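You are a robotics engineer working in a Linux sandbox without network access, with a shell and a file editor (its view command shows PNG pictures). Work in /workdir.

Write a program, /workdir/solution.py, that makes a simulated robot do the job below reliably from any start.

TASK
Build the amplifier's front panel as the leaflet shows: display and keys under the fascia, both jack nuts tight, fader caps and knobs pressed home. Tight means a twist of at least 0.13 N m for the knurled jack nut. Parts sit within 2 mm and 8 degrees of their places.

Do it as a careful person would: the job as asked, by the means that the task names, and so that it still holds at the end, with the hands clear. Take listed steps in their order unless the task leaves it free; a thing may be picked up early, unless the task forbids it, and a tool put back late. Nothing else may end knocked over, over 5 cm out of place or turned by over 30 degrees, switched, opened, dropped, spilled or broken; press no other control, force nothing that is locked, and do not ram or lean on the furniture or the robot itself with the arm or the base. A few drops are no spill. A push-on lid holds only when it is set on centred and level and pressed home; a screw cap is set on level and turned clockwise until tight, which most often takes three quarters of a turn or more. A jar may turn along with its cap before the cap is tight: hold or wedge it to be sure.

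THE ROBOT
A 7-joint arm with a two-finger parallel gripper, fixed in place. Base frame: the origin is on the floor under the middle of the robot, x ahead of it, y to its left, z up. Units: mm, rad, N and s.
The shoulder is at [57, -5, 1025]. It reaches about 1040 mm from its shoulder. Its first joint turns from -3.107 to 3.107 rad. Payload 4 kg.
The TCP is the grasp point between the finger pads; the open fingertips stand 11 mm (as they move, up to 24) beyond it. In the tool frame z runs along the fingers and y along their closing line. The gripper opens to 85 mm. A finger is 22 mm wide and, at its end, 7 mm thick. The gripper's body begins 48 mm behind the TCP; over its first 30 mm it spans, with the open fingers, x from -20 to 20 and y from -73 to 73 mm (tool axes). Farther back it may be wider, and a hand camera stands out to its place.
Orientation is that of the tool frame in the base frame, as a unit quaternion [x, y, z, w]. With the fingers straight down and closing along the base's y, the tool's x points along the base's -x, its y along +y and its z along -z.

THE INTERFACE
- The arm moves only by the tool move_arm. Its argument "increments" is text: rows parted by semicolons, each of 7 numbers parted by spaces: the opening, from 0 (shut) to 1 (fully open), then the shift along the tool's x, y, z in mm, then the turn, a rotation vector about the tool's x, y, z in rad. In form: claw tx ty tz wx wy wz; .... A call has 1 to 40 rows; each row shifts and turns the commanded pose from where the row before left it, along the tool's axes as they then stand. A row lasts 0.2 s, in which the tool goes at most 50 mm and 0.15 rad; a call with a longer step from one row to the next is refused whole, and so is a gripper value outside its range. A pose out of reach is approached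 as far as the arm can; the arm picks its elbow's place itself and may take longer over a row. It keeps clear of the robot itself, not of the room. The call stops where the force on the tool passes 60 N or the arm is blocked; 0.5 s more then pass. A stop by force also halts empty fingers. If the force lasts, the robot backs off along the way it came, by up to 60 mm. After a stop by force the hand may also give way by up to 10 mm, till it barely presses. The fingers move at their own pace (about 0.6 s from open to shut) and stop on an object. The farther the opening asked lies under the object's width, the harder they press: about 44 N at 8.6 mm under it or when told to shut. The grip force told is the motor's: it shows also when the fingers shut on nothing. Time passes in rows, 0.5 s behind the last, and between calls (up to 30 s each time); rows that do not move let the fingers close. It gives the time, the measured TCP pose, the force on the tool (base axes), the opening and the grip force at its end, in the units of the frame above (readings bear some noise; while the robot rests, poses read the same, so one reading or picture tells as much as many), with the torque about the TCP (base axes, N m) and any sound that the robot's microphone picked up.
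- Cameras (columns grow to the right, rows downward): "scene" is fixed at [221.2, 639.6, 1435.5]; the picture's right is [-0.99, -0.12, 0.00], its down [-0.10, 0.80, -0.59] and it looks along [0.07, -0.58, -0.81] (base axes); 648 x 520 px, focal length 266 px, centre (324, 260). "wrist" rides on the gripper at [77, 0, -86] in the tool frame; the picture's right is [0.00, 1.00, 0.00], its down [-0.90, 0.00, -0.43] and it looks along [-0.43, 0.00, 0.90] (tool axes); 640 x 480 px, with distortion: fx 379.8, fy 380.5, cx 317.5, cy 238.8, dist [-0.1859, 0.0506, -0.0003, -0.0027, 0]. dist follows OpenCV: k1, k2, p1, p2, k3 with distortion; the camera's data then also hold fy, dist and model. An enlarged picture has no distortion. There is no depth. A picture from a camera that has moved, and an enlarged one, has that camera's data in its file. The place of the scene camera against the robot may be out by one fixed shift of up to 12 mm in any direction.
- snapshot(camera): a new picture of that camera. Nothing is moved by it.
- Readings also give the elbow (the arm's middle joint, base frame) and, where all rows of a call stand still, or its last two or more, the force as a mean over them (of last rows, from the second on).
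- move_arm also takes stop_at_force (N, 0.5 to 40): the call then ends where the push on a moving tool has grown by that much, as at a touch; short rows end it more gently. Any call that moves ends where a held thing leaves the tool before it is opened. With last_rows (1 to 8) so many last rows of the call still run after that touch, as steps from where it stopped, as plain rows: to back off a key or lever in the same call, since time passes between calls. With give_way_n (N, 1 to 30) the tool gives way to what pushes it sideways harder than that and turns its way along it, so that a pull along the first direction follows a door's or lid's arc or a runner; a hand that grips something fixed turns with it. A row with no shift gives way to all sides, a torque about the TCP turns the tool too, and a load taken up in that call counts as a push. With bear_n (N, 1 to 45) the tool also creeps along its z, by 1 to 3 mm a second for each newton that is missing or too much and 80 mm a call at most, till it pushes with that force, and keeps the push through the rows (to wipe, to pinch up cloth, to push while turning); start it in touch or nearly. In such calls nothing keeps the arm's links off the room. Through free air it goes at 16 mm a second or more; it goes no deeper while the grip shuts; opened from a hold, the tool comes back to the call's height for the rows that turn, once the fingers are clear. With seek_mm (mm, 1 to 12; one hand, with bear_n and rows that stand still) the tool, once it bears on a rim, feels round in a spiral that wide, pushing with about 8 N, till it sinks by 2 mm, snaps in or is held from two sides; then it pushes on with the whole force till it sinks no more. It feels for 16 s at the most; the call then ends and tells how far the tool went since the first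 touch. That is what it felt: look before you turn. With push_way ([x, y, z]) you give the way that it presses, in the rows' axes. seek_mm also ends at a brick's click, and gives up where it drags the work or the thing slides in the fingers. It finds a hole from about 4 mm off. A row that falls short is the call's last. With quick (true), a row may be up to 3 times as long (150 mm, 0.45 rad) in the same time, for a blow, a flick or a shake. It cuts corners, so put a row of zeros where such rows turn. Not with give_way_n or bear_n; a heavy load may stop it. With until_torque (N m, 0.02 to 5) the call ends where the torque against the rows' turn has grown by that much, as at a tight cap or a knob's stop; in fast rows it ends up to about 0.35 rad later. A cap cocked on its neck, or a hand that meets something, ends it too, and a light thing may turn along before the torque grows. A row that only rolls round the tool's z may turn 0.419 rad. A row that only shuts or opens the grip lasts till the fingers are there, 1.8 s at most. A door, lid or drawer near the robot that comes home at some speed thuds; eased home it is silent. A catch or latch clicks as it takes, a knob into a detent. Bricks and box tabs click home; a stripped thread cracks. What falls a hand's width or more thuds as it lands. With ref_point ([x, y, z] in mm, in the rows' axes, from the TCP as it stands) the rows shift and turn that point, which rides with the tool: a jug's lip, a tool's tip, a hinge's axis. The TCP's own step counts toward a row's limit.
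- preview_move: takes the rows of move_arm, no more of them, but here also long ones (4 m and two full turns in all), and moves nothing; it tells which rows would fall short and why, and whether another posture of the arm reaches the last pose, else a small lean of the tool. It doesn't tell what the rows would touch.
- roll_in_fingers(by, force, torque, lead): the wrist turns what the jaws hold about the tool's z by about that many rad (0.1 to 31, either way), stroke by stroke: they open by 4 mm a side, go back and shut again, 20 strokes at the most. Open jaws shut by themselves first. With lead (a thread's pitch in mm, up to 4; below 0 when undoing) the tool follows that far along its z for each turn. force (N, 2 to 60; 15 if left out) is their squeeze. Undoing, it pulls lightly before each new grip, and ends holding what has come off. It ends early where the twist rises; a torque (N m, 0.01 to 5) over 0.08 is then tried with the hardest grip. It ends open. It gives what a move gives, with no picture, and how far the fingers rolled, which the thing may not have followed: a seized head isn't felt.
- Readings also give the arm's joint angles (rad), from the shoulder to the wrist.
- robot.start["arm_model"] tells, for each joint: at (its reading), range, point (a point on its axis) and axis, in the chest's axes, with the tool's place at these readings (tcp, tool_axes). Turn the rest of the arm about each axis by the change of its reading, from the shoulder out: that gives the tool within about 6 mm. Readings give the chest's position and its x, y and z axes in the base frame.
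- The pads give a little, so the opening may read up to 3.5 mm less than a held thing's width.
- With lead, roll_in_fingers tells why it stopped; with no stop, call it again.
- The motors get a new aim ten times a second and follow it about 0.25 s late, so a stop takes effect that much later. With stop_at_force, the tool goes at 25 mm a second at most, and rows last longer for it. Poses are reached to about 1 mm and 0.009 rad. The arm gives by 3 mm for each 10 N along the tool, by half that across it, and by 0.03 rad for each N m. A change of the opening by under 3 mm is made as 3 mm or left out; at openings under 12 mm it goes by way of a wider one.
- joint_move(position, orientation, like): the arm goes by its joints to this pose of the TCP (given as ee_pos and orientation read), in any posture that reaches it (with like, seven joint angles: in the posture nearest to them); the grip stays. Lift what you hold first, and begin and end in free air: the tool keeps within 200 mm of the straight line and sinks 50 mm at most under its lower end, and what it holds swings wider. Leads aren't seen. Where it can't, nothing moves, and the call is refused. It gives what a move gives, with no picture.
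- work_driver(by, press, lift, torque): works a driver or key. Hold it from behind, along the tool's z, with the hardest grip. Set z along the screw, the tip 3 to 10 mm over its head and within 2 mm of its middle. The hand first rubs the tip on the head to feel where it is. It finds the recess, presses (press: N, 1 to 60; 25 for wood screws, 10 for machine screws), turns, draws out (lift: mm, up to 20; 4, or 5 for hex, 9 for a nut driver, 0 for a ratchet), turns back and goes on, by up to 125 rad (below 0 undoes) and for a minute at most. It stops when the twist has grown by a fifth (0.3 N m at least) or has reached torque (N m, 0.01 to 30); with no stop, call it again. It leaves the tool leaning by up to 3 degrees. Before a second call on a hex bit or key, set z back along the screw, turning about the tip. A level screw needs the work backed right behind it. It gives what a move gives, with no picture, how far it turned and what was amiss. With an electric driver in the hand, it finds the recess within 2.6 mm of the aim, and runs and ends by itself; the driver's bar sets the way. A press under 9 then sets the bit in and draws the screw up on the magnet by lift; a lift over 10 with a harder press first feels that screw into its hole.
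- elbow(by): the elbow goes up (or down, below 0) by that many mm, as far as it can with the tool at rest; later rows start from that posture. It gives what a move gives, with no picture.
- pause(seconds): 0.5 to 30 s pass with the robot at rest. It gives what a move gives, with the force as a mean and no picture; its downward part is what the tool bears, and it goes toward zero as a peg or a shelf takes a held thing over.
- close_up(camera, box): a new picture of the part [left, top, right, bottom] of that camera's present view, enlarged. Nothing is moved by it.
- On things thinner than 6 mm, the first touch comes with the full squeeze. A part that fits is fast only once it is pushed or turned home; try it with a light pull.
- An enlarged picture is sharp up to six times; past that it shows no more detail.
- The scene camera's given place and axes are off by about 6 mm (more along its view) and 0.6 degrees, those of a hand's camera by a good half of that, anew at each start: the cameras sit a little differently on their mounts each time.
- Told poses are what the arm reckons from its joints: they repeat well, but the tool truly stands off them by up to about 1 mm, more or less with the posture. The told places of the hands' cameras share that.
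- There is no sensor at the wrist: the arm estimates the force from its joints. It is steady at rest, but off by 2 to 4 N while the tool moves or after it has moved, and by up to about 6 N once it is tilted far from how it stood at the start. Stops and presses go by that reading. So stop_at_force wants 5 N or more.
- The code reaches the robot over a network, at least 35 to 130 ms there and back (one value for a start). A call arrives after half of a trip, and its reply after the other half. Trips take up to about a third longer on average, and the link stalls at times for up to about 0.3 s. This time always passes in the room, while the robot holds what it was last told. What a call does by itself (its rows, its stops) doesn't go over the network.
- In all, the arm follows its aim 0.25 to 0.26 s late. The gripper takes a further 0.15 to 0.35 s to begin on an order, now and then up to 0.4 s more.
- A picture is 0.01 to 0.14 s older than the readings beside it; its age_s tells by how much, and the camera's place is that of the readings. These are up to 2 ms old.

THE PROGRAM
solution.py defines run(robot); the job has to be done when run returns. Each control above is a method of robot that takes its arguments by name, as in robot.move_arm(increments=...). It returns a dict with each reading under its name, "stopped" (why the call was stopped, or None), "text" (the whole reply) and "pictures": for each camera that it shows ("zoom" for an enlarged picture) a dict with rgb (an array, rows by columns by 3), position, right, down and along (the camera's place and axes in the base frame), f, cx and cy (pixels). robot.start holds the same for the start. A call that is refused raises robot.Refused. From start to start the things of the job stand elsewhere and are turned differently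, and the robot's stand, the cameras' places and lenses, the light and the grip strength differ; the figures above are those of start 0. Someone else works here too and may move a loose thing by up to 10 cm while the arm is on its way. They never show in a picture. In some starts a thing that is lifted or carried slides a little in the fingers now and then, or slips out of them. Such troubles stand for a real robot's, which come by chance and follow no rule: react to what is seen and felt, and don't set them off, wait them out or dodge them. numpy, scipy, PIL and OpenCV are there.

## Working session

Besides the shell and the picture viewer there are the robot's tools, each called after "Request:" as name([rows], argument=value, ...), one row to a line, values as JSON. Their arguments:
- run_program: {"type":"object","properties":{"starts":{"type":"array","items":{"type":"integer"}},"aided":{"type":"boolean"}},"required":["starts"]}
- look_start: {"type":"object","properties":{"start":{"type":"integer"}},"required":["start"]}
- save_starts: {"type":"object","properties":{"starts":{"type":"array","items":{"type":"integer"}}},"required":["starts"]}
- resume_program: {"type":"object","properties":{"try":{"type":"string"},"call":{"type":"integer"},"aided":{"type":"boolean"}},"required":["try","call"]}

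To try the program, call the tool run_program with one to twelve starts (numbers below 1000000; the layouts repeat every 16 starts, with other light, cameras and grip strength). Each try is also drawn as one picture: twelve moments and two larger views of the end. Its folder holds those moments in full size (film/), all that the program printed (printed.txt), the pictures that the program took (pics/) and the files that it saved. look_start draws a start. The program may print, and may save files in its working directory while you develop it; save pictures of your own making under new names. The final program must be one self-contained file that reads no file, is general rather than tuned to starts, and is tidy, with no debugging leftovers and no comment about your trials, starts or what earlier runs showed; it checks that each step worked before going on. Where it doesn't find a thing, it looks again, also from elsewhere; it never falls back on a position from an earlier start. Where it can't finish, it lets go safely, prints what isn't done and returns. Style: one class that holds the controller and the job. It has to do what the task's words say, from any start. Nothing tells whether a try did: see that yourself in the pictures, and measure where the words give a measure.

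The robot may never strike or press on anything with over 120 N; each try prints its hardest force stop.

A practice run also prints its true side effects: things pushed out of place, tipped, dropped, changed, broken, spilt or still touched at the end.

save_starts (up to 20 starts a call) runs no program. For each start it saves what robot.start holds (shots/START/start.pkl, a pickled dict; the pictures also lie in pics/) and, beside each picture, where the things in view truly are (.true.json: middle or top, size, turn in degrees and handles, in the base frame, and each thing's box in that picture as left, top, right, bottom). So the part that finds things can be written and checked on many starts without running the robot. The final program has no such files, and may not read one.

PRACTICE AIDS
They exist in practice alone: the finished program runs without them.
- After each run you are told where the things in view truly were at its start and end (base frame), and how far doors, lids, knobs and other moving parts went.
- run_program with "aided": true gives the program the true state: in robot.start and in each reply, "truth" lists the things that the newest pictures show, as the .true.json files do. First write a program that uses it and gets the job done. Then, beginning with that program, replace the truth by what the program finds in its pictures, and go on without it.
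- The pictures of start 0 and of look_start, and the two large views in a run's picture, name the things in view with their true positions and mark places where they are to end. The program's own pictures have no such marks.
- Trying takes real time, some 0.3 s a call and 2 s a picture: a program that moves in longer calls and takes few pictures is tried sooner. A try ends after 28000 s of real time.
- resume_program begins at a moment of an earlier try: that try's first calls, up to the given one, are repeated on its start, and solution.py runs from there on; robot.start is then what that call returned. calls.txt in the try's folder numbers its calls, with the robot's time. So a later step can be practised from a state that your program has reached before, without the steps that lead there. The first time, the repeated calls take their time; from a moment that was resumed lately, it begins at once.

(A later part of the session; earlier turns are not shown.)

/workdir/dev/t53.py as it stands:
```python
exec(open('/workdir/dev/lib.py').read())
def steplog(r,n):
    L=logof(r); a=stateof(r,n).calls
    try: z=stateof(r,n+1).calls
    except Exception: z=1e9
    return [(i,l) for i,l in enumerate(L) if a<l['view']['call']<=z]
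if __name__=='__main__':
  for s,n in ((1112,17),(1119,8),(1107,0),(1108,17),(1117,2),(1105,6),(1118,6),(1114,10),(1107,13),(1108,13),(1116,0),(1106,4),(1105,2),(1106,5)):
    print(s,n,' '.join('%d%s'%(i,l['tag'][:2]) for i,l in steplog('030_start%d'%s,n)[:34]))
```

```bash
cd /workdir; cat dev/p4_arm.py
```

```text
# ---------------------------------------------------------------- the arm

FULL_OPENING = 85.0
UPPER_ARM, FOREARM, HAND = 420.8, 314.4, 309.5
NEAR_REACH, FAR_REACH = 272.0, 716.0
CLEAR_HEIGHT = 125.0
TAKE_GAP, RELEASE_GAP = 11, 5
NUT_OPENING, NUT_GRIP = 24, tip_reach(18) - 3.5
TIGHT_TWIST, TWIST_DOUBT = 0.13, 0.09
HARDEST_PRESS = 45.0
DOWN = rigid(np.diag([-1.0, 1.0, -1.0]))


def pointing_down(yaw, pitch=0.0):
    """The tool's axes when its camera looks toward yaw; pitch swings the fingers toward the camera."""
    return turn(z=yaw) @ DOWN @ turn(y=pitch)


def righted(pose):
    """The tool's pose, leaning by 0.3 rad at most."""
    axis = unit(np.cross(UP, pose[:3, 2]))
    return rigid((turn(*axis * max(0.0, lean(pose @ DOWN) - 0.3)) @ pose)[:3, :3], pose[:3, 3])


def increments(poses, claws):
    rows = [(claw, *six_of(inverse(a) @ b)) for claw, a, b in zip(claws, poses, poses[1:])]
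    return "; ".join(" ".join(f"{value:.5f}" for value in row) for row in rows)


class PanelBuilder:
    """Controls the robot and does the job."""

    def __init__(self, robot):
        self.robot = robot
        self.reading = robot.start
        self.aim = self.tool
        self.claw = min(1.0, robot.start["width"] / FULL_OPENING)
        joints = robot.start["arm_model"]["point"]
        self.shoulder = np.array([*joints[0][:2], joints[1][2]]) + robot.start["chest position"]
        self.lens = view_of(robot.start["pictures"]["wrist"])
        self.mounts = [inverse(self.tool) @ self.lens.told]
        self.mount_error = np.eye(4)
        self.panel = self.fascia = self.display = self.load = None
        self.covered = self.snapped = self.fallen = False
        self.unloaded = np.zeros(3)
        self.loose, self.mounted, self.earlier, self.failed_grips = [], [], [], []

    # ------------------------------------------------------------ moving

    @property
    def tool(self):
        return rigid(Rotation.from_quat(self.reading["orientation"]).as_matrix(), self.reading["ee_pos"])

    def wrist_of(self, pose):
        return pose[..., :3, 3] - HAND * pose[..., :3, 2] - self.shoulder

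    def posture(self, pose):
        """The joint angles at one pose or several, with the elbow straight over the line from shoulder to wrist."""
        x, y, z = wrist = self.wrist_of(pose).T
        distance, bearing = np.linalg.norm(wrist, axis=0), np.arctan2(y, x)
        elbow = np.arccos(np.clip((distance ** 2 - UPPER_ARM ** 2 - FOREARM ** 2) / (2 * UPPER_ARM * FOREARM), -1, 1))
        upper = np.arccos(z / distance) - np.arctan2(FOREARM * np.sin(elbow), UPPER_ARM + FOREARM * np.cos(elbow))
        hand = Rotation.from_euler("zy", -np.transpose([bearing, upper + elbow])).as_matrix() @ pose[..., :3, :3]
        return [bearing, upper, 0.0, elbow, -np.arctan2(hand[..., 1, 2], hand[..., 0, 2]), lean(hand),
                np.arctan2(hand[..., 2, 1], hand[..., 2, 0])]

    def overreach(self, pose):
        """1 if the wrist would lie too far out or be bent too much, -1 if too close in or too little, else 0."""
        distance = np.linalg.norm(self.wrist_of(pose), axis=-1)
        twist, bend = self.posture(pose)[4:6]
        return np.select([distance > FAR_REACH, distance < NEAR_REACH, bend > 1.95, np.sin(bend) * np.cos(twist) < 0.12],
                         [1, -1, 1, -1])

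    def leaned_into_reach(self, pose, pivot):
        axis = unit(np.cross(pivot - self.shoulder, UP))
        swing = shift(*pivot) @ turn(*(axis * 0.01 * self.overreach(pose))) @ shift(*-pivot)
        for _ in range(70):
            if not self.overreach(pose):
                break
            pose = swing @ pose
        return pose

    def strain(self, pose):
        """How awkward one pose or several are for the arm; infinite beyond its limits."""
        elbow, _, bend, roll = self.posture(pose)[3:]
        slant = lean(pose @ DOWN)
        near_limits = np.maximum([0.6 - elbow, 2 * (bend - 1.75), 4 * (abs(roll) - 2.6), 2 * (slant - 0.95)], 0).sum(0)
        beyond = (slant > 1.2) | (self.overreach(pose) != 0) | (abs(roll) > 2.94)
        return np.where(beyond, np.inf, slant + 0.04 * roll ** 2 + near_limits)

    def take_posture(self, pose):
        """Go to a pose by the joints; true if the robot can."""
        try:
            self.reading = self.robot.joint_move(position=pose[:3, 3].tolist(), like=self.posture(pose),
                                                 orientation=Rotation.from_matrix(pose[:3, :3]).as_quat().tolist())
        except self.robot.Refused:
            return False
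        self.aim = self.tool if self.reading["stopped"] else pose
        return True

    def yaw_between(self, start, end):
        """The turn about the upright from one pose to another, the way round that the last joint allows."""
        first, last = self.posture(start), self.posture(end)
        rough = last[6] - first[6] + wrap(last[0] - first[0])
        return rough + six_of(end @ inverse(turn(z=rough) @ start))[5]

    def path(self, start, end, stride=30.0, swing=0.12):
        """Poses from start to end, along which both the tool and the wrist go straight."""
        yaw = self.yaw_between(start, end)
        tilt = unit(np.cross(start[:3, 2], end[:3, 2])) * lean(inverse(start) @ end)
        roll = wrap(heading(inverse(turn(*tilt) @ start) @ end) + yaw) - yaw
        way = end[:3, 3] - start[:3, 3]
        count = max(1, math.ceil(max(np.linalg.norm(way) / stride, math.hypot(*tilt, roll) / swing)))
        return [rigid((turn(*tilt * t) @ start @ turn(z=roll * t))[:3, :3], start[:3, 3] + way * t)
                for t in np.arange(1, count) / count] + [end]

    def follow(self, poses, claws=None, **options):
        """Run the arm's aim through the poses; true if nothing stopped it."""
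        claws = claws or [self.claw] * len(poses)
        self.claw = claws[-1]
        for first in range(0, len(poses), 40):
            rows = [self.aim] + poses[first:first + 40]
            self.reading = self.robot.move_arm(increments=increments(rows, claws[first:]), **options)
            for sound in re.findall(r"\b(snap|pop)\b", self.reading["text"]):
                self.snapped = sound == "snap"
            self.aim = self.tool if self.reading["stopped"] else rows[-1]
            if self.reading["stopped"]:
                return False
        return True

    def arrived(self):
        """Whether the tool, in free air, has got to its aim; the aim takes up what it lags by."""
        lag = six_of(inverse(self.aim) @ self.tool)
        astray = np.linalg.norm(lag[:3]) > 4 or np.linalg.norm(lag[3:]) > 0.04
        note("  astray", lag * S, self.reading["joint angles"]) if astray else None  #D
        self.aim = self.aim @ motion(lag * (1 if astray else 0.7))
        return not astray

    def move(self, *stations, stride=30.0, swing=0.12, **options):
        """Move through free air; true if the arm got there."""
        poses = [self.aim]
        for station in stations:
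            poses += self.path(poses[-1], station, stride, swing)
        return self.follow(poses[1:], **options) and self.arrived()

    def settle(self, pose, stride=10.0):
        """Move to a pose and correct what the arm misses it by."""
        for _ in range(4):
            self.move(pose, stride=stride)
            if np.linalg.norm((self.tool - pose)[:3, 3] * [1, 1, 0.4]) < 0.45:
                break

    def way_over(self, goal, height):
        """Stations from here to a goal, at least so high over the job board between them."""
        level = max(self.aim[2, 3], goal[2, 3], self.panel[2, 3] + height)
        stations = [shift(z=level - pose[2, 3]) @ righted(pose) for pose in (self.aim, goal)] + [goal]
        return [self.leaned_into_reach(pose, pose[:3, 3]) for pose in stations]

    def travel(self, goal):
        """Go to a pose over everything on the bench; where the arm's posture has drifted, take it anew."""
        arrived = self.move(*self.way_over(goal, CLEAR_HEIGHT))
        drift = np.subtract(self.reading["joint angles"], self.posture(self.tool))
        if not self.reading["stopped"] and (not arrived or np.abs(drift[4:]).max() > 0.7):
            note("  posture", drift)  #D
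            for station in (goal, self.overview):
                lifted, over, _ = self.way_over(station, 190)
                self.move(lifted)
                if self.take_posture(over):
                    break
            self.move(*self.way_over(goal, 190))

    def set_opening(self, opening):
        self.claw = float(np.clip(opening / FULL_OPENING, 0, 1))
        self.follow([self.aim])

    # ------------------------------------------------------------ looking

    @property
    def mount(self):
        """The hand camera's pose on the tool, as the robot tells it."""
        return self.mounts[0] @ motion(np.mean([six_of(inverse(self.mounts[0]) @ m) for m in self.mounts], 0))

    def look(self, point=None, width=None, opening=0.0):
        """A picture of the hand camera: all of it, or so many mm round a point."""
        if point is None:
            picture = self.robot.snapshot(camera="wrist")["pictures"]["wrist"]
        else:
            seen = carry(inverse(self.tool @ self.mount @ self.mount_error), point)
            size = np.array(self.lens.rgb.shape[1::-1])
            half = size / 2 * min(1.0, self.lens.focal[0] * width / max(seen[2], 1.0) / size[0])
            middle = np.clip(pixels(self.lens, seen), half, size - half)
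            box = [int(value) for value in (*(middle - half), *(middle + half))]
            picture = self.robot.close_up(camera="wrist", box=box)["pictures"]["zoom"]
        view = view_of(picture)
        self.mounts.append(inverse(self.tool) @ view.told)
        view.panel, view.opening = self.panel, max(opening, self.reading["width"])
        view.tool = view.told @ inverse(self.mount)
        view.camera = view.told @ self.mount_error
        view.hand = moved(finger_hulls(view.opening, 0.0 if opening else 2.0), view.tool)
        return view

    def viewpoint(self, target, distance, yaw=-PI / 2, pitch=0.0, roll=0.0, rise=0.18):
        """A tool pose that shows a point, so far above the picture's middle; yaw is in the panel frame."""
        pose = rigid(self.panel[:3, :3]) @ pointing_down(yaw, pitch) @ turn(x=roll)
        pose[:3, 3] = target - carry(pose @ self.mount, unit(np.array([0, -rise, 1])) * distance)
        return self.leaned_into_reach(pose, target)

    @property
    def overview(self):
        return self.viewpoint(carry(self.panel, (0, -20, 0)), 330)

    def find_panel(self):
        """Find the control board, first roughly and then by its edges."""
        views = [view_of(self.robot.start["pictures"]["scene"])]
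        for x, distance in ((0, 400), (0, 460), (-120, 420), (120, 420), (0, 360)):
            self.panel = rough_panel(views)
            self.take_posture(self.viewpoint(carry(self.panel, (x, -60, 0)), distance, pitch=0.15))
            views.append(self.look())
            found = board_in(views[-1], board_in(views[-1], self.panel, 54).pose, 12)
            note("panel", round(found.support, 2), six_of(inverse(self.panel) @ found.pose) * S)  #D
            if found.support > 0.62:
                self.panel = found.pose
                return
        self.panel = None
        raise RuntimeError("the control board was not found")

    def calibrate(self):
        """Measure how the hand camera truly sits, and the panel frame, from views of the control board."""
        views, boards = [], []
        for distance in (190, 230):
            for yaw, pitch, roll in ((-PI, 0, 0), (-PI / 2, 0, 0.35), (-PI / 2, -0.4, 0), (-PI / 2, 0.3, 0),
                                     (-PI / 2, 0, -0.35), (0, 0, 0), (-PI / 2, 0, 0)):
                self.move(self.viewpoint(carry(self.panel, (0, 0, 30)), distance, yaw, pitch, roll))
                view = self.look()
                board = board_in(view, self.panel, 18)
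                note("cal %.2f" % board.support, end=" ")  #D
                if board.support > 0.68:
                    views.append(view)
                    boards.append(board)
            if len(views) >= 5:
                self.panel, self.mount_error = hand_eye(views, boards, self.panel)
                note(six_of(self.panel) * [1, 1, 1, 1e3, 1e3, 57.3], six_of(self.mount_error) * S)  #D
                return
        raise RuntimeError("the control board could not be measured")
```

```bash
cd /workdir; sed -n 1,330p dev/p5_job.py
```

```text
    # ------------------------------------------------------------ finding the parts

    def covers(self):
        """The hulls of the big things on the bench."""
        hulls = moved(prism(oblong(0, 0, 340, 108), 0, 40).hulls + prism(oblong(-243, -218, 94, 40), 0, 11).hulls, self.panel)
        if self.fascia is not None:
            hulls += moved(prism(oblong(0, 0, 326, 94), 0, 8).hulls + FASCIA.hulls, self.fascia)
        return hulls + self.mounted_hulls(self.panel)

    def mounted_hulls(self, panel):
        return [hull for kind, seat in self.mounted for hull in moved(kind.shape.hulls, panel @ seat)]

    def take_stock(self, view, thorough=False):
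        """Bring the list of loose parts up to date with a wide view."""
        plan = plan_of(view, self.panel, self.covers())
        seen = things_in(view, plan, thorough)
        self.loose = seen + [thing for thing in self.loose if not appearance(thing.kind, thing.pose, plan).whole
                             and not any(overlap(thing, other) for other in seen)]
        return plan

    def survey(self, effort=0):
        """Look over the whole bench, with each effort from elsewhere; gives the views."""
        self.claw = 1.0
        views = []
        for x, y in ((0, 60), (0, -60), (260, -20), (260, -225), (0, -245), (-260, -225), (-260, -20)):
            self.travel(self.viewpoint(carry(self.panel, (x, y, 0)), 300 - 15 * effort,
                                       -PI / 2 + 0.25 * (0, 0, 1, -1)[effort], 0.55 if y > 0 else (0.15, 0.3)[effort % 2]))
            views.append(self.look())
            keep("survey", views[-1])  #D
        if not self.covered:
            found = fascia_in(views, rough_fascia(views, self.panel))
            note("fascia %.2f" % found.support, self.show(found.pose))  #D
            self.fascia = found.pose if found.support > 0.55 else None
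        if not self.mounted:
            self.display = rough_display(views, self.panel)
        for view in views:
            self.take_stock(view, effort > 0)
            view.cache.clear()
        note("stock", self.stock())  #D
        return views

    def inspect(self, guess):
        """Look closely at a guessed part and at its neighbours; gives the parts that are truly there."""
        point = middle_of(guess)
        self.claw = 1.0
        self.travel(self.viewpoint(point, 215, rise=0.0))
        view = self.look()
        keep("wide", view)  #D
        plan = self.take_stock(view)
        guesses = [guess] + [thing for thing in self.loose if np.linalg.norm(middle_of(thing) - point) < 50]
        things = []
        for index, guess in enumerate(guesses):
            if not any(overlap(guess, thing) for thing in things):
                self.loose = [thing for thing in self.loose if not overlap(guess, thing)]
                view = self.look(middle_of(guess), 75)
                thing = identify(guess, view, plan)
                keep("close", view, **(dict(kind=thing.kind.name, pose=thing.pose) if thing else {}))  #D
                if thing and not any(overlap(thing, other) for other in things):
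                    things.append(thing)
        self.loose += things
        return things

    def find_small(self, kind, colour):
        """Inspect the likeliest places for a part, until it is found."""
        tried = []
        for _ in range(5):
            guesses = [thing for thing in self.loose if not any(overlap(thing, other) for other in tried)
                       and thing.colour == colour]
            if not guesses:
                break
            tried.append(max(guesses, key=lambda thing: thing.merit + (thing.kind is kind)))
            for thing in self.inspect(tried[-1]):
                if thing.kind is kind and thing.colour == colour:
                    return thing if lean(thing.pose) < 0.3 else self.find_fallen(kind, colour, thing.pose)
        return None

    def views_of(self, point, width, angles=((-PI / 2, -0.1, 0.35), (-PI / 2, -0.1, -0.35), (-PI / 2, 0.65, 0))):
        """Close views of a point from several sides."""
        self.claw = 1.0
        views = []
        for yaw, pitch, roll in angles:
            self.travel(self.viewpoint(point, 230, yaw, pitch, roll))
            views.append(self.look(point, width))
        return views

    def find_display(self, guess):
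        """Measure the display near a guess, looking from the front at one whose print does not show."""
        middle = carry(guess, DISPLAY.middle * UP)
        views = self.views_of(middle, 140)
        found = display_in(views, guess)
        for _ in range(2):
            face = found.pose[:3, 2] @ self.panel[:3, :3]
            if found.support < 0.3 or face[2] < -0.5 or lettering(found.pose, views) > 0.1:
                break
            fronts = [(math.atan2(-face[1], -face[0]) + aside, -0.2, 0) for aside in span(0.6, 0.3)]
            views += self.views_of(middle, 140, [min(fronts, key=lambda a: self.strain(self.viewpoint(middle, 230, *a)))])
            found = display_in(views, guess)
        note("display %.2f" % found.support, self.show(found.pose))  #D
        for view in views: keep("display", view, kind="display", pose=found.pose, guess=guess)  #D
        thing = Record(kind=DISPLAY, colour="black", pose=found.pose, merit=lettering(found.pose, views))
        return thing if found.support > 0.53 else None

    def find_fallen(self, kind, colour, guess):
        """Measure a small part that may lie anyhow, and on anything, near a guess."""
        views = self.views_of(carry(guess, kind.middle * UP), 110)
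        blockers = moved((COVERED_BOARD if self.covered else BOARD).hulls, self.panel) + self.mounted_hulls(self.panel)
        found = tumbled_in(views, kind, guess, blockers)
        thing = Record(kind=kind, colour=colour, pose=right_way_up(kind, found.pose, views, guess), merit=found.support)
        looks = appearance(kind, found.pose, plan_of(self.look(), self.panel, []))
        mounted = any(overlap(thing, Record(kind=other, pose=self.panel @ seat)) for other, seat in self.mounted)
        note("tumbled %.2f" % found.support, looks.colour, mounted, self.show(thing.pose), "lean %.2f" % lean(thing.pose))  #D
        for view in views: keep("tumbled", view, kind=kind.name, pose=thing.pose, guess=guess)  #D
        likely = found.support > (0.52 if looks.match > 0.2 else 0.65)
        return thing if likely and looks.colour == colour and not mounted else None

    def find_moved(self, kind, colour, seat, views):
        """Look for a part wherever a survey differs from the earlier one, and for a fallen one on its peg too."""
        top = RAIL_TOP + PLATE if self.covered else SWITCH_TOP
        guesses = list(newcomers(kind, colour, self.earlier, views, top, self.mounted_hulls(np.eye(4))))
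        for guess in guesses + [self.panel @ seat @ shift(z=8)] * self.fallen:
            thing = self.find_display(guess) if kind is DISPLAY else self.find_fallen(kind, colour, guess)
            if thing:
                return thing
        return None

    def find_listed(self, kind, colour):
        return self.find_display(self.display) if kind is DISPLAY else self.find_small(kind, colour)

    def find(self, kind, colour, seat):
        """Find a part where it was last seen or, if it is not there or has fallen, anywhere on the bench."""
        thing = None if self.fallen else self.find_listed(kind, colour)
        for effort in range(4):
            thing = thing or self.find_moved(kind, colour, seat, self.survey(effort)) or self.find_listed(kind, colour)
        if not thing:
            raise RuntimeError(f"no {colour} {kind.name} was found")
        return thing

    def panel_in(self, view, blockers=()):
        """Measure the panel frame anew in a view: the job board creeps, and the arm's errors vary by place."""
        shape, hulls = COVERED_BOARD if self.covered else BOARD, [*self.mounted_hulls(self.panel), *blockers]
        rough = search(shape, [self.panel], grid(6, 0.5), [view], 0.5, 300).pose
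        near, far = [fit(shape, pose, [view], (1.5, 1.5, 0.5, 0.003, 0.003, 0.005), (2, 1.5, 1, 0.7), hulls)
                     for pose in (self.panel, rough)]
        found = far if far.support > near.support + 0.1 else near
        note("  panel %.2f" % found.support, found.count, six_of(inverse(self.panel) @ found.pose) * S)  #D
        keep("panel", view, **{"covered" if self.covered else "board": found.pose})  #D
        if found.support < 0.48:
            return self.panel
        if self.covered:
            # The fascia has play, so the controls and what sits on them have the last word.
            controls = joined(BOARD, *[placed(kind.shape, seat) for kind, seat in self.mounted])
            found = fit(controls, found.pose, [view], (0.4, 0.4, 0, 0, 0, 0), (1.5, 1, 0.7),
                        [*moved(COVER.hulls, found.pose), *blockers])
        self.panel = shift(*found.pose[:2, 3], self.panel[2, 3]) @ turn(z=heading(found.pose))
        self.fascia = self.panel @ FASCIA_SEAT if self.covered else self.fascia
        return found.pose

    # ------------------------------------------------------------ taking and setting down

    def room(self, apart=None, fascia=True):
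        """The heights of everything on the bench, but for a part that is to be taken."""
        bodies = [(thing.kind.shape, thing.pose) for thing in self.loose if apart is None or not overlap(thing, apart)]
        bodies += [(kind.shape, self.panel @ seat) for kind, seat in self.mounted]
        if fascia and self.fascia is not None:
            bodies.append((FASCIA, self.fascia))
        return height_map(self.panel, bodies, apart)

    def awkwardness(self, room, tools, openings):
        """The costs of poses of the hand; infinite where it is out of reach or touches something."""
        tools = np.array(tools)
        slants = np.abs(tools[..., 2, 1])
        costs = np.where((slants < 0.4) & (lean(tools) > PI / 2), 2 * slants, np.inf)
        for failed in self.failed_grips:
            costs += 2 * np.all(np.abs(tools - failed) < (0.3, 0.3, 0.3, 8), (-2, -1))
        for cost in (self.strain, lambda poses: crowding(room, poses, openings)):
            possible = costs < np.inf
            if possible.any():
                costs[possible] += cost(tools[possible])
        return costs

    def cheapest(self, room, poses, grasp, gap):
        """The least cost of a grasp at any of a thing's poses, and that pose."""
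        costs = self.awkwardness(room, poses @ grasp.tool, (grasp.width, grasp.width + gap))
        return costs.min(), poses[costs.argmin()]

    def plan(self, room, starts, goals, grasps):
        """The best grasp that takes a thing from one of the starts to one of the goals, if any."""
        fingers = np.array([grasp.tool[:3, 2] for grasp in grasps])
        first, last = [np.arccos((-fingers @ np.array(poses)[:, 2, :3].T).max(1).clip(-1, 1)) for poses in (starts, goals)]
        bounds = first + 2 * last + [grasp.cost for grasp in grasps]
        best = Record(cost=np.inf)
        for index in np.argsort(bounds):
            if bounds[index] > min(best.cost, 5):
                break
            grasp = grasps[index]
            taking, start = self.cheapest(room, starts, grasp, TAKE_GAP)
            if taking < np.inf:
                leaving, goal = self.cheapest(room, goals, grasp, RELEASE_GAP)
                if grasp.cost + taking + 2 * leaving < best.cost:
                    best = Record(cost=grasp.cost + taking + 2 * leaving, grasp=grasp, gap=TAKE_GAP, start=start, goal=goal)
        return best if best.cost < np.inf else None

    def bench_poses(self, room, kind, rests):
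        """Poses in which a part may be put down on the job board: by rest, by place, and by those that look alike."""
        places = [self.panel @ shift(*spot) @ turn(z=yaw) for spot in free_spots(room, max(22, kind.size[0] / 2))
                  for yaw in np.arange(0, 2 * PI, PI / 6)]
        return np.array([np.array(places)[:, None] @ alike(kind, resting(kind, rest), PI / 2) for rest in rests])

    def plan_stopover(self, room, thing, goals):
        """The first leg of the cheapest way to a goal on which a part is laid down once or more, at last face up."""
        kind, grasps = thing.kind, grasps_of(thing.kind)
        face_up = ON_PINS if kind is DISPLAY else [UPRIGHT]
        stops = self.bench_poses(room, kind, face_up + kind.rests)
        at_stops = np.stack([self.awkwardness(room, stops @ grasp.tool, (grasp.width, grasp.width + TAKE_GAP))
                             for grasp in grasps], -1)
        legs = np.array([1 + grasp.cost for grasp in grasps])
        onward = np.array([2 * self.cheapest(room, goals, grasp, RELEASE_GAP)[0] for grasp in grasps])
        to_go = np.full(stops.shape[:2], np.inf)
        for rests in (len(face_up), None, None, None):
            to_go[:rests] = np.minimum(to_go, (at_stops + legs + onward).min((2, 3)))[:rests]
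            ways = (2 * at_stops + to_go[..., None, None]).reshape(-1, len(grasps))
            onward = ways.min(0)
        starts, best = alike(kind, thing.pose), Record(cost=np.inf)
        for index, gap in itertools.product(np.argsort(legs + onward), (TAKE_GAP, RELEASE_GAP)):
            cost = legs[index] + onward[index] + (gap < TAKE_GAP)
            if cost < best.cost:
                taking, start = self.cheapest(room, starts, grasps[index], gap)
                if cost + taking < best.cost:
                    best = Record(cost=cost + taking, grasp=grasps[index], gap=gap, start=start,
                                  goal=stops.reshape(-1, 4, 4)[ways[:, index].argmin()])
        if best.cost == np.inf:
            raise RuntimeError(f"the {kind.name} lies where the hand cannot take it")
        return best

    @property
    def holding(self):
        return self.load is not None and self.reading["width"] > 0.6 * self.load.width

    def grip(self, tool, grasp):
        """Go down to a pose and shut the fingers; true if they hold something of the right width."""
        opening = self.claw * FULL_OPENING
        self.settle(shift(z=22) @ tool)
        if self.move(tool, stride=4, stop_at_force=10):
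            self.set_opening(0)
            drift = six_of(inverse(tool) @ self.tool) * [1, 0, 1, 0, 1, 0]
            note("  grip", self.reading["width"], drift * S, self.reading["force"])  #D
            if abs(self.reading["width"] - grasp.width) < 2.5:
                self.load = Record(kind=None, width=grasp.width, held=inverse(grasp.tool @ motion(drift)))
                return True
            self.set_opening(opening)
        self.failed_grips.append(tool)
        return False

    def take(self, thing, plan):
        """Take a part, if it still lies where it was seen."""
        grasp = plan.grasp
        self.claw = min(1.0, (grasp.width + plan.gap) / FULL_OPENING)
        self.travel(shift(z=32) @ plan.start @ grasp.tool)
        view = self.look(middle_of(thing), 2 * max(thing.kind.size) + 20)
        found = refit(thing, view, 1.0)
        change = found.pose @ inverse(thing.pose)
        note("  take %.2f" % found.support, carry(change, middle_of(thing)) - middle_of(thing))  #D
        keep("take", view, kind=thing.kind.name, pose=found.pose)  #D
        if found.support < 0.4 or not self.grip(change @ plan.start @ grasp.tool, grasp):
            return False
        self.loose = [other for other in self.loose if not overlap(thing, other)]
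        self.load.kind, self.load.colour, self.fallen = thing.kind, thing.colour, False
        self.move(shift(z=25) @ self.aim, stride=12)
        return self.holding

    def bring(self, goal):
        """Carry the held part to a pose and see how it sits in the hand; true if it is still there."""
        kind = self.load.kind
        tool = goal @ inverse(self.load.held)
        if np.linalg.norm((tool - self.aim)[:2, 3]) < 10:
            self.move(tool)
        else:
            self.travel(tool)
        if self.holding:
            middle = carry(self.tool @ self.load.held, kind.middle * UP)
            held = held_in(self.look(middle, max(kind.size) + 38, self.reading["width"]), kind, self.load.held)
            self.load.held = self.load.held if held is None else held
        return self.holding

    def push(self, line, limit, floor):
        """Lower the tool toward a pose, giving way sideways, until a snap, a force or a height over the pose."""
        trace = []  #D
        while True:
            force = np.array(self.reading["force"]) - self.unloaded
            miss = (line - self.tool)[:3, 3]
            trace.append("%.1f,%.1f,%.1f F%.0f,%.0f,%.0f" % (*-miss @ self.panel[:3, :3], *force @ self.panel[:3, :3]) + "!" * self.snapped)  #D
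            astray = math.hypot(*miss[:2]) > 10 or (line - self.aim)[2, 3] > limit + 10
            if self.snapped or force[2] > limit or -miss[2] < floor or astray:
                break
            if force[2] < 5:
                step = shift(*0.6 * miss[:2], -2)
            else:
                step = shift(*(force - force.clip(-2, 2))[:2] / 3, -min(4, 1.5 + (limit - force[2]) / 2))
            if not self.follow(self.path(self.aim, step @ self.aim, 2)):
                break
        note("  push", " | ".join(trace))  #D
        return (self.tool - line)[2, 3]

    def ease(self):
        """Take the push off what the hand rests on."""
        self.follow(self.path(self.aim, self.tool, 8))

    def release(self):
        self.ease()
        self.set_opening(self.reading["width"] + RELEASE_GAP)
        self.load = None
        self.move(shift(z=32) @ self.aim, stride=10)

    def hover(self, pose):
        """Come to rest at a pose, ready to push from there."""
        self.settle(pose)
        self.unloaded = np.array(self.reading["force"])
        self.snapped = False

    def set_down(self, goal):
        """Put the held part on the bench, at a pose."""
        load = self.load
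        if self.bring(shift(z=25) @ goal):
            self.hover(shift(z=3) @ goal @ inverse(load.held))
            self.push(goal @ inverse(load.held), 4, -1.5)
            self.release()
            self.remember(load.kind, load.colour, goal)

    def remember(self, kind, colour, pose):
```

```bash
cd /workdir; sed -n 331,644p dev/p5_job.py
```

```text
        if kind is DISPLAY:
            self.display = shift(*carry(pose, kind.middle * UP) - kind.middle * UP) @ turn(z=heading(pose))
        else:
            self.loose.append(Record(kind=kind, colour=colour, pose=pose, merit=1.0))

    def put_away(self):
        """Put whatever the hand still holds on the bench, and mind if it has lost it."""
        if self.holding and not self.load.kind:
            self.move(shift(z=-100) @ self.aim, stride=4, stop_at_force=8)
            self.release()
        elif self.holding:
            room, load = self.room(), self.load
            goals = self.bench_poses(room, load.kind, [UPRIGHT] + load.kind.rests).reshape(-1, 4, 4)
            costs = self.awkwardness(room, goals @ inverse(load.held), (load.width, load.width + RELEASE_GAP))
            self.set_down(goals[costs.argmin()])
        self.fallen |= self.load is not None
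        self.load = None

    # ------------------------------------------------------------ putting the parts on

    def insert(self, seat):
        """Lower the held part on to its peg, feeling round for it; gives the tool's pose with the part home."""
        kind = self.load.kind
        top, entry = kind.peg - kind.seat, kind.entry - kind.seat
        ring = [(1.2 * math.cos(angle), 1.2 * math.sin(angle)) for angle in np.arange(6) * PI / 3]
        for offsets, leeway in (([(0, 0)], 0), ([(0, 0)] + ring, 0), (np.multiply([(0, 0)] + ring, 1.9), 0.8)):
            if not self.bring(shift(z=top + 16) @ self.panel @ seat):
                return None
            view = self.look(carry(self.panel @ seat, top * UP), 220, self.reading["width"])
            panel = self.panel_in(view, moved(kind.shape.hulls, view.tool @ self.load.held))
            for offset in offsets:
                line = shift(*offset) @ panel @ seat @ inverse(self.load.held)
                self.hover(shift(z=top + 2.5) @ line)
                if not self.holding:
                    return None
                height = self.push(line, 20 if kind is DISPLAY else 9, entry - 2)
                rubs = self.reading["force"][2] - self.unloaded[2] > 4
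                if height < entry + leeway and (rubs or kind is not DISPLAY):
                    return line
                self.ease()
        return None

    def press(self, kind, seat):
        """Press on a part with the shut fingertips until it snaps."""
        top = self.panel @ seat @ shift(z=kind.size[2])
        poses = [self.leaned_into_reach(top @ pointing_down(yaw) @ shift(z=-tip_reach(0)), top[:3, 3])
                 for yaw in np.arange(0, 2 * PI, PI / 4)]
        line = poses[self.awkwardness(self.room(), shift(z=3) @ poses, (0,)).argmin()]
        self.set_opening(0)
        self.travel(shift(z=16) @ line)
        self.hover(shift(z=9) @ line)
        touches = self.push(line, 32, -3) > -3
        for sink in (0.0, 1.5):
            if touches and not self.snapped:
                self.follow([shift(z=-sink * row) @ self.aim for row in range(10)], bear_n=HARDEST_PRESS,
                            push_way=(-self.aim[2, :3]).tolist())
                note("  hard", self.reading["force"], self.snapped)  #D
        self.ease()
        self.move(shift(z=30) @ self.aim)

    def height_over(self, kind, seat):
        """How high over its seat a part is seen, or None if it is not at its place."""
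        self.claw = 1.0
        point = carry(self.panel @ seat, kind.middle * UP)
        self.travel(self.viewpoint(point, 190, pitch=-0.15, rise=0.0))
        view = self.look(point, 130)
        pose = self.panel_in(view, moved(kind.shape.hulls, self.panel @ seat)) @ seat
        rough = search(kind.shape, [pose], np.outer(np.arange(-1, 7, 0.4), UP), [view], 0.5).pose
        found = fit(kind.shape, rough, [view], (0.3, 0.3, 1, 0.01, 0.01, 0.02), (1, 0.7, 0.5), self.mounted_hulls(self.panel))
        note("  check %.2f" % found.support, six_of(inverse(pose) @ found.pose) * S)  #D
        keep("check", view, kind=kind.name, pose=found.pose)  #D
        self.fallen = bool(found.support < 0.3)
        return None if self.fallen else (found.pose - pose)[2, 3]

    def put_on(self, kind, colour, seat):
        """Fetch a part, turning it over where needed, and leave it on its peg; gives its pose there."""
        short = shift(z=3.5 if kind is DISPLAY else 0)
        for _ in range(12):
            thing = self.find(kind, colour, seat)
            *miss, height = carry(inverse(self.panel @ seat), middle_of(thing))
            if math.hypot(*miss) < 2 and height - kind.middle < kind.entry - kind.seat and lean(thing.pose) < 0.15:
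                return thing.pose
            room, goals = self.room(thing), alike(kind, self.panel @ seat @ short)
            face_up = thing.merit > 0.1 if kind is DISPLAY else lean(thing.pose) < 0.3
            plan = self.plan(room, alike(kind, thing.pose), goals, grasps_of(kind)) if face_up else None
            self.tell(plan)  #D
            if plan is None:
                plan = self.plan_stopover(room, thing, goals)
                self.tell(plan)  #D
                if self.take(thing, plan):
                    self.set_down(plan.goal)
            elif self.take(thing, plan):
                line = self.insert(inverse(self.panel) @ plan.goal @ inverse(short))
                if line is not None:
                    if kind is not NUT and self.load.width < 40:
                        self.push(line, 18 if kind is VOLUME else 30, -1.5)
                    pose = self.tool @ self.load.held
                    self.release()
                    return pose
            self.put_away()
        raise RuntimeError(f"the {kind.name} would not go on")

    def install(self, kind, colour, place):
        """Put on a part that snaps home; one that lies on its seat after two hard presses is home too."""
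        seat, height, presses = shift(*place, kind.seat), None, 0
        for _ in range(7):
            if height is None:
                self.snapped, presses = False, 0
                self.put_on(kind, colour, seat)
            else:
                self.press(kind, seat)
                presses += 1
            height = self.height_over(kind, seat)
            if height is not None and (self.snapped and height < 3.5 or presses > 1 and height < 1.5):
                self.mounted.append((kind, seat))
                return
        raise RuntimeError(f"the {kind.name} did not snap home")

    # ------------------------------------------------------------ the nuts

    def stroke_over(self, axis):
        """The longest clockwise swing round a nut that arm and room allow: its first pose and its angle."""
        room, best = self.room(), Record(merit=0.0)
        for pitch in span(0.3, 0.03):
            poses = [shift(*axis, self.panel[2, 3] + NUT.seat + 7) @ pointing_down(yaw, pitch) @ shift(z=-NUT_GRIP)
                     for yaw in np.arange(2 * PI, -PI, -0.12)]
            costs = self.awkwardness(room, poses, (18, 18 + RELEASE_GAP))
            for count in range(6, 21):
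                for first in range(len(poses) - count):
                    merit = count / (1 + costs[first:first + count].mean() + 4 * abs(pitch))
                    if merit > best.merit:
                        best = Record(merit=merit, first=poses[first], angle=0.12 * (count - 1))
        if not best.merit:
            raise RuntimeError("the hand has no room to turn the nut")
        note("  stroke %.2f" % best.angle, "lean %.2f" % lean(best.first @ DOWN), "roll %.2f" % self.posture(best.first)[6])  #D
        return best.first, best.angle

    def turn_nut(self, first, angle, press=0.0):
        """Open, swing back to the first pose, grip the nut and turn it."""
        def swing(pose, by):
            step = 0.33 if lean(first @ DOWN) + lean(pose @ DOWN) < 1e-6 else 0.14
            return spun(pose, np.linspace(0, by, 1 + math.ceil(abs(by) / step)), NUT_GRIP * UP)

        self.claw = NUT_OPENING / FULL_OPENING
        self.follow(swing(self.aim, six_of(first @ inverse(self.aim))[5]) + [first])
        note("  lag", six_of(inverse(first) @ self.tool) * S, end="")  #D
        if not self.arrived():
            self.settle(first)
        forth = [first] + swing(shift(z=-press) @ first, -angle)
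        self.follow([first] + forth, [self.claw] + [0.0] * len(forth))
        note("  turn %.2f" % angle, "w", self.reading["width"], self.reading["finger_force"], self.reading["force"], self.reading["clock"], "twist %.2f" % self.reading["torque"][2])  #D

    def bears_twist(self, first):
        """Whether the nut withstands a slow turn with more than the twist asked for."""
        self.turn_nut(first, 0.0)
        turned = self.follow(spun(first, -0.1 * np.arange(1, 7), NUT_GRIP * UP), until_torque=TIGHT_TWIST + TWIST_DOUBT)
        note("  tight", (self.reading["stopped"] or "no")[:17].replace("stopped in row ", ""))  #D
        return not turned

    def tighten(self, axis, height):
        """Screw down the nut that stands so high on a jack; true once it bears the twist asked for."""
        first, angle = self.stroke_over(axis)
        self.set_opening(18 + TAKE_GAP)
        self.travel(shift(z=22) @ first)
        self.set_opening(NUT_OPENING)
        self.settle(shift(z=14) @ first)
        tight = False
        if self.move(shift(z=height) @ first, stride=4, stop_at_force=10):
            for turns in np.arange(0, height + 3, angle / (2 * PI)):
                self.turn_nut(shift(z=max(0.0, height - 1.2 - turns)) @ first, angle, 1.5 * (turns < 1.3))
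                tight = turns > height + 0.7 and self.bears_twist(first) and self.bears_twist(first)
                if tight or self.reading["width"] < 14:
                    break
            self.spy()  #D
            # The wrist springs back from a stop, so the last strokes run on until the pads slip.
            for _ in range(3 * tight):
                self.turn_nut(first, angle)
            self.spy()  #D
        self.set_opening(NUT_OPENING)
        self.move(shift(z=35) @ self.aim, stride=10)
        return tight

    def install_nut(self, place):
        seat, height = shift(*place, NUT.seat), None
        for _ in range(4):
            if height is None:
                axis, height = carry(self.put_on(NUT, "brass", seat), 4 * UP)[:2], 5.2
            tight = self.tighten(axis, max(height, 1.0))
            height = self.height_over(NUT, seat)
            if tight and height is not None and height < 2:
                self.mounted.append((NUT, seat))
                return
        raise RuntimeError("the nut did not come tight")

    # ------------------------------------------------------------ the fascia

    def fascia_near(self, pose, view, slack):
        found = fit(FASCIA, pose, [view], slack, (5, 4, 3, 2, 1.5, 1, 0.7), frame=view.tool)
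        note("  fascia %.2f" % found.support, found.count, six_of(inverse(pose) @ found.pose) * S)  #D
        keep("fascia", view, fascia=found.pose)  #D
        return found.pose if found.support > 0.55 else None

    def carry_fascia(self, *poses):
        """Move the held fascia through poses and see how it sits in the hand; true if it is still there."""
        self.move(*[pose @ inverse(self.load.held) for pose in poses], stride=15, swing=0.08)
        if self.holding:
            view = self.look(opening=self.reading["width"])
            pose = self.fascia_near(view.tool @ self.load.held, view, (3, 1, 3, 0.02, 0.04, 0.02))
            self.load.held = self.load.held if pose is None else inverse(view.tool) @ pose
        return self.holding

    def plan_fascia(self):
        """The way to take the fascia to its seat or, if it leans too much for that, flatter down in front of it."""
        room = self.room(fascia=False)
        for goal in [FASCIA_SEAT] + [shift(0, -130, 45 * roll) @ turn(x=roll) for roll in np.arange(0, 0.8, 0.1)]:
            plan = self.plan(room, [self.fascia], [self.panel @ goal], fascia_grasps())
            self.tell(plan)  #D
            if plan:
                return plan, goal is FASCIA_SEAT
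        raise RuntimeError("the fascia lies where the hand cannot take it")

    def lay_fascia(self):
        """One try at taking the fascia by a handle and lowering it over the controls."""
        plan, direct = self.plan_fascia()
        tool = plan.grasp.tool
        self.claw = (8 + 2 * TAKE_GAP) / FULL_OPENING
        self.travel(shift(z=45) @ plan.goal @ tool)
        seat = self.panel_in(self.look()) @ FASCIA_SEAT
        self.travel(shift(z=50) @ self.fascia @ tool)
        start = self.fascia_near(self.fascia, self.look(), (2, 2, 1, 0.005, 0.005, 0.005))
        if start is None or not self.grip(start @ tool, plan.grasp):
            return
        level = seat[2, 3] + 45
        lifted = shift(z=level - start[2, 3]) @ start
        if not direct:
            self.carry_fascia(lifted, shift(z=level - plan.goal[2, 3]) @ plan.goal)
            return
        yaw = self.yaw_between(lifted @ tool, seat @ tool)
        turned = [shift(*lifted[:3, 3]) @ turn(z=heading(lifted) + yaw * share) for share in np.linspace(0, 1, 13)]
        if not (self.carry_fascia(lifted) and self.carry_fascia(*turned, shift(z=45) @ seat)):
            return
        for _ in range(4):
            if not self.carry_fascia(shift(z=27) @ seat):
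                return
            line = seat @ inverse(self.load.held)
            self.hover(shift(z=23) @ line)
            if self.push(line, 7, -2) < 2:
                break
            self.ease()
        self.release()

    def fascia_seated(self):
        self.claw = 1.0
        views = []
        for x, pitch in ((-90, -0.15), (90, 0.45)):
            self.travel(self.viewpoint(carry(self.panel, (x, 0, RAIL_TOP)), 190, pitch=pitch))
            views.append(self.look())
        seat = self.panel @ FASCIA_SEAT
        found = fit(FASCIA, seat, views, (2, 2, 4, 0.05, 0.03, 0.01), (5, 4, 3, 2, 1.5, 1, 0.7), self.mounted_hulls(self.panel))
        note("  seated %.2f" % found.support, six_of(inverse(seat) @ found.pose) * S)  #D
        for view in views: keep("seated", view, fascia=found.pose)  #D
        corners = np.c_[oblong(0, 0, 320, 88), np.zeros(4)]
        return found.support > 0.6 and np.abs(carry(found.pose, corners) - carry(seat, corners)).max() < 2.5

    def install_fascia(self):
        for effort in range(5):
            if effort:
                self.survey(effort - 1)
            if self.fascia is not None:
                self.lay_fascia()
                self.put_away()
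                if self.fascia_seated():
                    self.fascia, self.covered, self.fallen = self.panel @ FASCIA_SEAT, True, False
                    self.earlier = self.survey()
                    return
        raise RuntimeError("the fascia would not go on")

    # ------------------------------------------------------------ the job

    def steps(self):
        """The steps of the leaflet, in order."""
        step = functools.partial
        return ([("display", step(self.install, DISPLAY, "black", DISPLAY_PLACE))]
                + [(f"{colour} key", step(self.install, KEY, colour, place)) for colour, place in KEY_PLACES.items()]
                + [("fascia", self.install_fascia)]
                + [(f"nut {n}", step(self.install_nut, place)) for n, place in enumerate(JACK_PLACES, 1)]
                + [(f"fader cap {n}", step(self.install, FADER, "black", place)) for n, place in enumerate(FADER_PLACES, 1)]
                + [(f"{colour} tone knob", step(self.install, TONE, colour, place)) for colour, place in TONE_PLACES.items()]
                + [("volume knob", step(self.install, VOLUME, "silver", VOLUME_PLACE))])

    def withdraw(self):
        if self.panel is not None:
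            self.put_away()
            self.travel(self.overview)

    def build(self):
        left = self.steps()
        try:
            if self.panel is None:  #D
                self.prepare()  #D
            left = left[self.skip:]  #D
            #F self.find_panel()
            #F self.calibrate()
            #F self.earlier = self.survey()
            while left:
                self.checkpoint(left)  #D
                left[0][1]()
                del left[0]
        except (RuntimeError, self.robot.Refused) as trouble:
            print(f"Stopped: {trouble}. Not done: {', '.join(name for name, _ in left)}.")
        else:
            print("The front panel is built.")
        with contextlib.suppress(self.robot.Refused):
            self.withdraw()
```

```bash
cd /workdir; cat dev/t66.py; cat dev/t67.py; cat dev/xh.py; cat dev/xa.py; cat dev/lib.py
```

```text
exec(open('/workdir/dev/t53.py').read().split("if __name__")[0])
import sys
for d in sorted(sum([glob.glob('/workdir/runs/'+a) for a in sys.argv[1:]],[])):
    r=os.path.basename(d); out=[]
    for n in (3,5,7,8,9,13,14,16,17):
        b=stateof(r,n); SL=steplog(r,n)
        for (i,h),(j,l) in zip(SL,SL[1:]):
            if l['tag']=='panel' and h['tag']=='held':
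                v=viewof(r,l); bl=moved(KINDS[h['kind']].shape.hulls,h['pose'])
                controls=joined(BOARD,*[placed(k.shape,s) for k,s in b.mounted]); shape=joined(controls,COVER) if b.covered else controls
                rough = search(shape, [b.panel], grid(6, 0.5), [v], 0.5, 300).pose
                near, far = [fit(shape, pose, [v], (1.5, 1.5, 0.5, 0.003, 0.003, 0.005), (2, 1.5, 1, 0.7), bl) for pose in (b.panel, rough)]
                f = far if far.support > near.support + 0.1 else near; s=f.support
                old=l.get('covered',l.get('board'))
                if b.covered:
                    f,old=[fit(controls,p,[v],(.4,.4,0,0,0,0),(1.5,1,.7),bl+moved(COVER.hulls,p)) for p in (f.pose,old)]; old=old.pose
                p=carry(inverse(b.panel),h['pose'][:3,3])-16*UP
                out.append('%d:%.2f%s(%.1f,%.1f)'%(n,s,'F'*int(s!=near.support),*(carry(inverse(old)@f.pose,p)-p)[:2])); break
    print(r[-4:],' '.join(out))
exec(open('/workdir/dev/t53.py').read().split("if __name__")[0])
for d in sorted(glob.glob('/workdir/runs/033_*')):
    r=os.path.basename(d); L=logof(r); b=stateof(r,0); P0=b.panel
    F=sorted(glob.glob(d+'/pics/*wrist.png'),key=lambda f:int(os.path.basename(f).split('_')[0]))[1:]
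    n=L[0]['view']['n']-1; V=[]
    for f in F[n-7:n]:
        p=json.load(open(f[:-3]+'json')); p['rgb']=cv2.imread(f)[...,::-1]; v=view_of(p); v.hand=moved(finger_hulls(85,2),v.told@inverse(b.mount)); V.append(v)
    l=[l for _,l in steplog(r,6) if l['tag']=='panel'][0]
    for l in (l,L[2]):
        v=viewof(r,l); v.camera=v.told; V.append(v)
    B=[board_in(v,P0,18) for v in V]
    out=[]
    for k in (7,9):
        P,E=hand_eye(V[:k],B[:k],P0); out.append('%.1f %s'%(1e3*heading(inverse(P0)@P),six_of(E)*S))
    X=[(carry(inverse(P0),l['view']['tool'][:3,3])[0],l['board']) for l in L if l['tag']=='panel' and 'board' in l][1:13]
    slope=np.polyfit([x for x,_ in X],[carry(inverse(P0)@P,(x,0,0))[1] for x,P in X],1)[0]
    print(r[-4:],*out,'%.2f %.2f'%(B[7].support,B[8].support),'slope %.1f'%(1e3*slope))


import pickle,base64,zlib,time
np.set_printoptions(precision=2, suppress=True, linewidth=200)
S=np.array([1,1,1,1e3,1e3,1e3])
KINDS={k.name:k for k in SMALL_KINDS+(DISPLAY,)}
LOG=[]; CALLS=[0]; PICS=[0]
def note(*a,**k):
    with open('notes.txt','a') as f: print(*a,file=f,**k)
def keep(tag,view,**k):
    d={a:b for a,b in vars(view).items() if a not in('rgb','cache')}
    with open('log.pkl','ab') as f: pickle.dump(dict(tag=tag,view=d,**k),f)
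    LOG.append(0)
class Counted:
    def __init__(s,robot): s.r=robot; s.start=robot.start; s.Refused=robot.Refused; s.truth=None
    def __getattr__(s,name):
        def call(**k):
            try: r=getattr(s.r,name)(**k)
            except s.Refused as e: note('  ** REFUSED',name,str(e)[:300]); raise
            CALLS[0]+=1
            odd=[l for l in r['text'].split('\n') if l.startswith('heard') and l!='heard: snap']
            if r['stopped'] and 'until_torque' not in k or odd: note('  ** call',CALLS[0],name,r['stopped'],*odd,'w',r.get('width'),r.get('ee_pos'))
            if 'joint angles' in r:
                with open('joints.txt','a') as f: print(CALLS[0],r['clock'],'%.0f'%time.time(),*r['joint angles'],*r['ee_pos'],r['width'],*r['force'],file=f)
            if r.get('truth') and r.get('pictures'):
                s.truth=r['truth']
                with open('truth.pkl','ab') as f: pickle.dump((CALLS[0],r['truth']),f)
            return r
        return call
class Dev(PanelBuilder):
    skip=0; last=99
    def look(self,*a,**k):
        v=PanelBuilder.look(self,*a,**k); v.call=CALLS[0]; PICS[0]+=1; v.n=PICS[0]; open('npics','w').write(str(v.n)); return v
    def show(self,pose): return six_of(inverse(self.panel)@pose)*[1,1,1,57.3,57.3,57.3]
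    def stock(self): return ' '.join('%s-%s%s(%.0f,%.0f)%.2f'%(t.colour[:3],t.kind.name[:3],'~'*int(lean(t.pose)>.3),*carry(inverse(self.panel),middle_of(t))[:2],t.merit) for t in self.loose)
    def tell(self,p):
        if p is None: return note('  no plan')
        T=[q@p.grasp.tool for q in (p.start,p.goal)]; g=p.grasp.tool
        note("  plan %.2f"%p.cost,p.grasp.width,"lean %.2f %.2f"%tuple(lean(t@DOWN) for t in T),"roll %.2f %.2f"%tuple(self.posture(t)[6] for t in T),"tip",carry(g,tip_reach(p.grasp.width)*UP),'to',self.show(p.goal)[:3])
    def spy(self):
        self.look(self.tool[:3,3],80)
        if self.robot.truth:
            t=min((t for t in self.robot.truth if 'nut' in t['name']),key=lambda t:np.linalg.norm(t['centre']-self.tool[:3,3]),default=None)
            note('  spy',t and (t['yaw'],t['centre'][2]))
    def prepare(self): self.find_panel(); self.calibrate(); self.earlier=self.survey()
    def checkpoint(self,left):
        n=len(self.steps())-len(left)
        if n>self.last: raise RuntimeError('END')
        note('==',n,left[0][0],'call',CALLS[0],'log',len(LOG),'t',self.reading['clock'],'cpu %.0f'%time.process_time())
        d={k:v for k,v in vars(self).items() if k not in('robot','reading','lens','loose','mounted','mounts','earlier')}
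        d.update(skip=n,calls=CALLS[0],mounts=[self.mount]*30,lens={**vars(self.lens),'rgb':None,'cache':{}},loose=[{**vars(t),'kind':t.kind.name} for t in self.loose],mounted=[(k.name,p) for k,p in self.mounted])
        pickle.dump(d,open('state%d.pkl'%n,'wb'))
def revive(d):
    b=Dev.__new__(Dev); b.failed_grips=[]; vars(b).update(d); CALLS[0]=d['calls']
    b.lens=Record(**d['lens']); b.lens.rgb=np.zeros((480,640,3),np.float32)
    b.loose=[Record(**{**t,'kind':KINDS[t['kind']]}) for t in d['loose']]; b.mounted=[(KINDS[k],p) for k,p in d['mounted']]
    return b
def resumed(robot,state):
    b=revive(pickle.loads(zlib.decompress(base64.b64decode(state)))); b.robot=Counted(robot); b.reading=robot.start; b.fallen=False; b.earlier=b.survey()
    return b
def run(robot):
    Dev(Counted(robot)).build()
import pickle,json,time,glob,os
exec(compile(''.join(open(_f).read() for _f in sorted(glob.glob('/workdir/dev/p[0-9]*_*.py'))+['/workdir/dev/xh.py']),'all','exec'))
def keep(*a,**k): pass
def note(*a,**k): print(*a,**k)
np.set_printoptions(precision=2, suppress=True, linewidth=200)
def fat(d):
    v=Record(**d); v.rgb=v.rgb.astype(np.float32); v.cache={}
    if v.hand and 'opening' not in d: v.hand=moved(finger_hulls(85,2),v.tool)
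    return v
def load(s):
    D=pickle.load(open(f'/workdir/dev/sv/{s}.pkl','rb'))
    D['cal']=[fat(v) for v in D['cal']]; D['views']=[fat(v) for v in D['views']]; D['leaf']=fat(D['leaf']); return D
def draw(v,items,sc=1):
    im=cv2.resize(v.rgb.astype(np.uint8),None,fx=sc,fy=sc,interpolation=cv2.INTER_CUBIC)
    for shape,pose in items:
        e=visible_edges(shape,pose,v)
        for p in project(v,carry(pose,e[:,:3])):
            cv2.circle(im,(int(round((p[0]+.5)*sc*16-8)),int(round((p[1]+.5)*sc*16-8))),14,(255,0,255),-1,cv2.LINE_AA,4)
    return im
def save(f,im): cv2.imwrite(f,np.ascontiguousarray(im[...,::-1]).astype(np.uint8))
def tile(ims,cols,size=None):
    ims=[cv2.resize(np.asarray(i,np.uint8),size,interpolation=cv2.INTER_AREA) if size else np.asarray(i,np.uint8) for i in ims]
    ims+=[np.zeros_like(ims[0])]*(-len(ims)%cols)
    return np.vstack([np.hstack(ims[i:i+cols]) for i in range(0,len(ims),cols)])
S=np.array([1,1,1,1e3,1e3,1e3])

def fit_dims(make,theta,views,poses,prior=1.0,slack=(1,1,1,.004,.004,.02),reaches=(1.5,1,.7,.5,.5),blockers=None,verbose=True):
    """poses: one per view, each free within slack"""
    theta=np.array(theta,float); th0=theta.copy(); slack=np.array(slack,float)+1e-9; X=np.zeros((len(views),6))
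    for reach in reaches:
        sh=make(theta); M=[]
        for i,(v,P,x) in enumerate(zip(views,poses,X)):
            Q=P@motion(x*slack)
            ok=facing(sh.edges,carry(inverse(Q),v.camera[:3,3]))
            pts=carry(Q,sh.edges[:,:3])
            ok&=inside(v,project(v,pts),4)&~hidden(pts,v.camera[:3,3],moved(sh.hulls,Q)+v.hand+(blockers[i] if blockers else []))
            M.append((ok,match_edges(sh.edges[ok],Q,v,reach)))
        J=[]
        for j in range(len(theta)):
            for d in (1e-3,-1e-3):
                e=make(theta+d*np.eye(len(theta))[j]).edges
                if len(e)==len(sh.edges): break
            J.append((e[:,:3]-sh.edges[:,:3])/d)
        J=np.array(J); n=len(theta)
        def res(z):
            pts=sh.edges[:,:3]+np.tensordot(z[:n]-theta,J,1); out=[]
            for v,P,x,(ok,m) in zip(views,poses,z[n:].reshape(-1,6),M):
                out.append(((project(v,carry(P@motion(x*slack),pts[ok]))-m.target)*m.across).sum(1)/m.scale*np.sqrt(m.weight)/(.3*reach))
            o=np.concatenate(out); o=np.sign(o)*np.sqrt(np.log1p(o*o))
            return np.concatenate([o,(z[:n]-th0)/prior,z[n:]])
        r=least_squares(res,np.r_[theta,X.ravel()],max_nfev=15)
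        theta,X=r.x[:n],r.x[n:].reshape(-1,6)
    if verbose: print(theta,'median miss',np.median(abs(r.fun))*.3*reach)
    return theta,[P@motion(x*slack) for P,x in zip(poses,X)]

def rundir(r): return glob.glob(f'/workdir/runs/{r}' if '_' in r else f'/workdir/runs/{r}_*')[0]
def stream(f):
    out=[]
    with open(f,'rb') as h:
        while True:
            try: out.append(pickle.load(h))
            except EOFError: return out
def logof(r):
    L=stream(rundir(r)+'/log.pkl')
    for i,l in enumerate(L): l['view'].setdefault('n',i+1)
    return L
def viewof(r,l):
    F=sorted(glob.glob(rundir(r)+'/pics/*.png'),key=lambda f:int(os.path.basename(f).split('_')[0]))
    f=F[l['view']['n']-1-int(open(rundir(r)+'/npics').read())]
    return Record(**l['view'],rgb=cv2.imread(f)[...,::-1].astype(np.float32),cache={})
def stateof(r,n): return revive(pickle.load(open(rundir(r)+'/state%d.pkl'%n,'rb')))
def truthat(r,call):
    T=stream(rundir(r)+'/truth.pkl'); return [t for c,ts in T if c==call for t in ts]
def pack(r,l):
    v=viewof(r,l); return {**l,'png':cv2.imencode('.png',v.rgb.astype(np.uint8))[1],'truth':truthat(r,l['view']['call']),'run':r}
def unpack(l): return Record(**l['view'],rgb=cv2.imdecode(l['png'],1).astype(np.float32),cache={})
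def dataset(tag): return [l for f in sorted(glob.glob(f'/workdir/dev/ds/{tag}_*.pkl')) for l in pickle.load(open(f,'rb'))]
```

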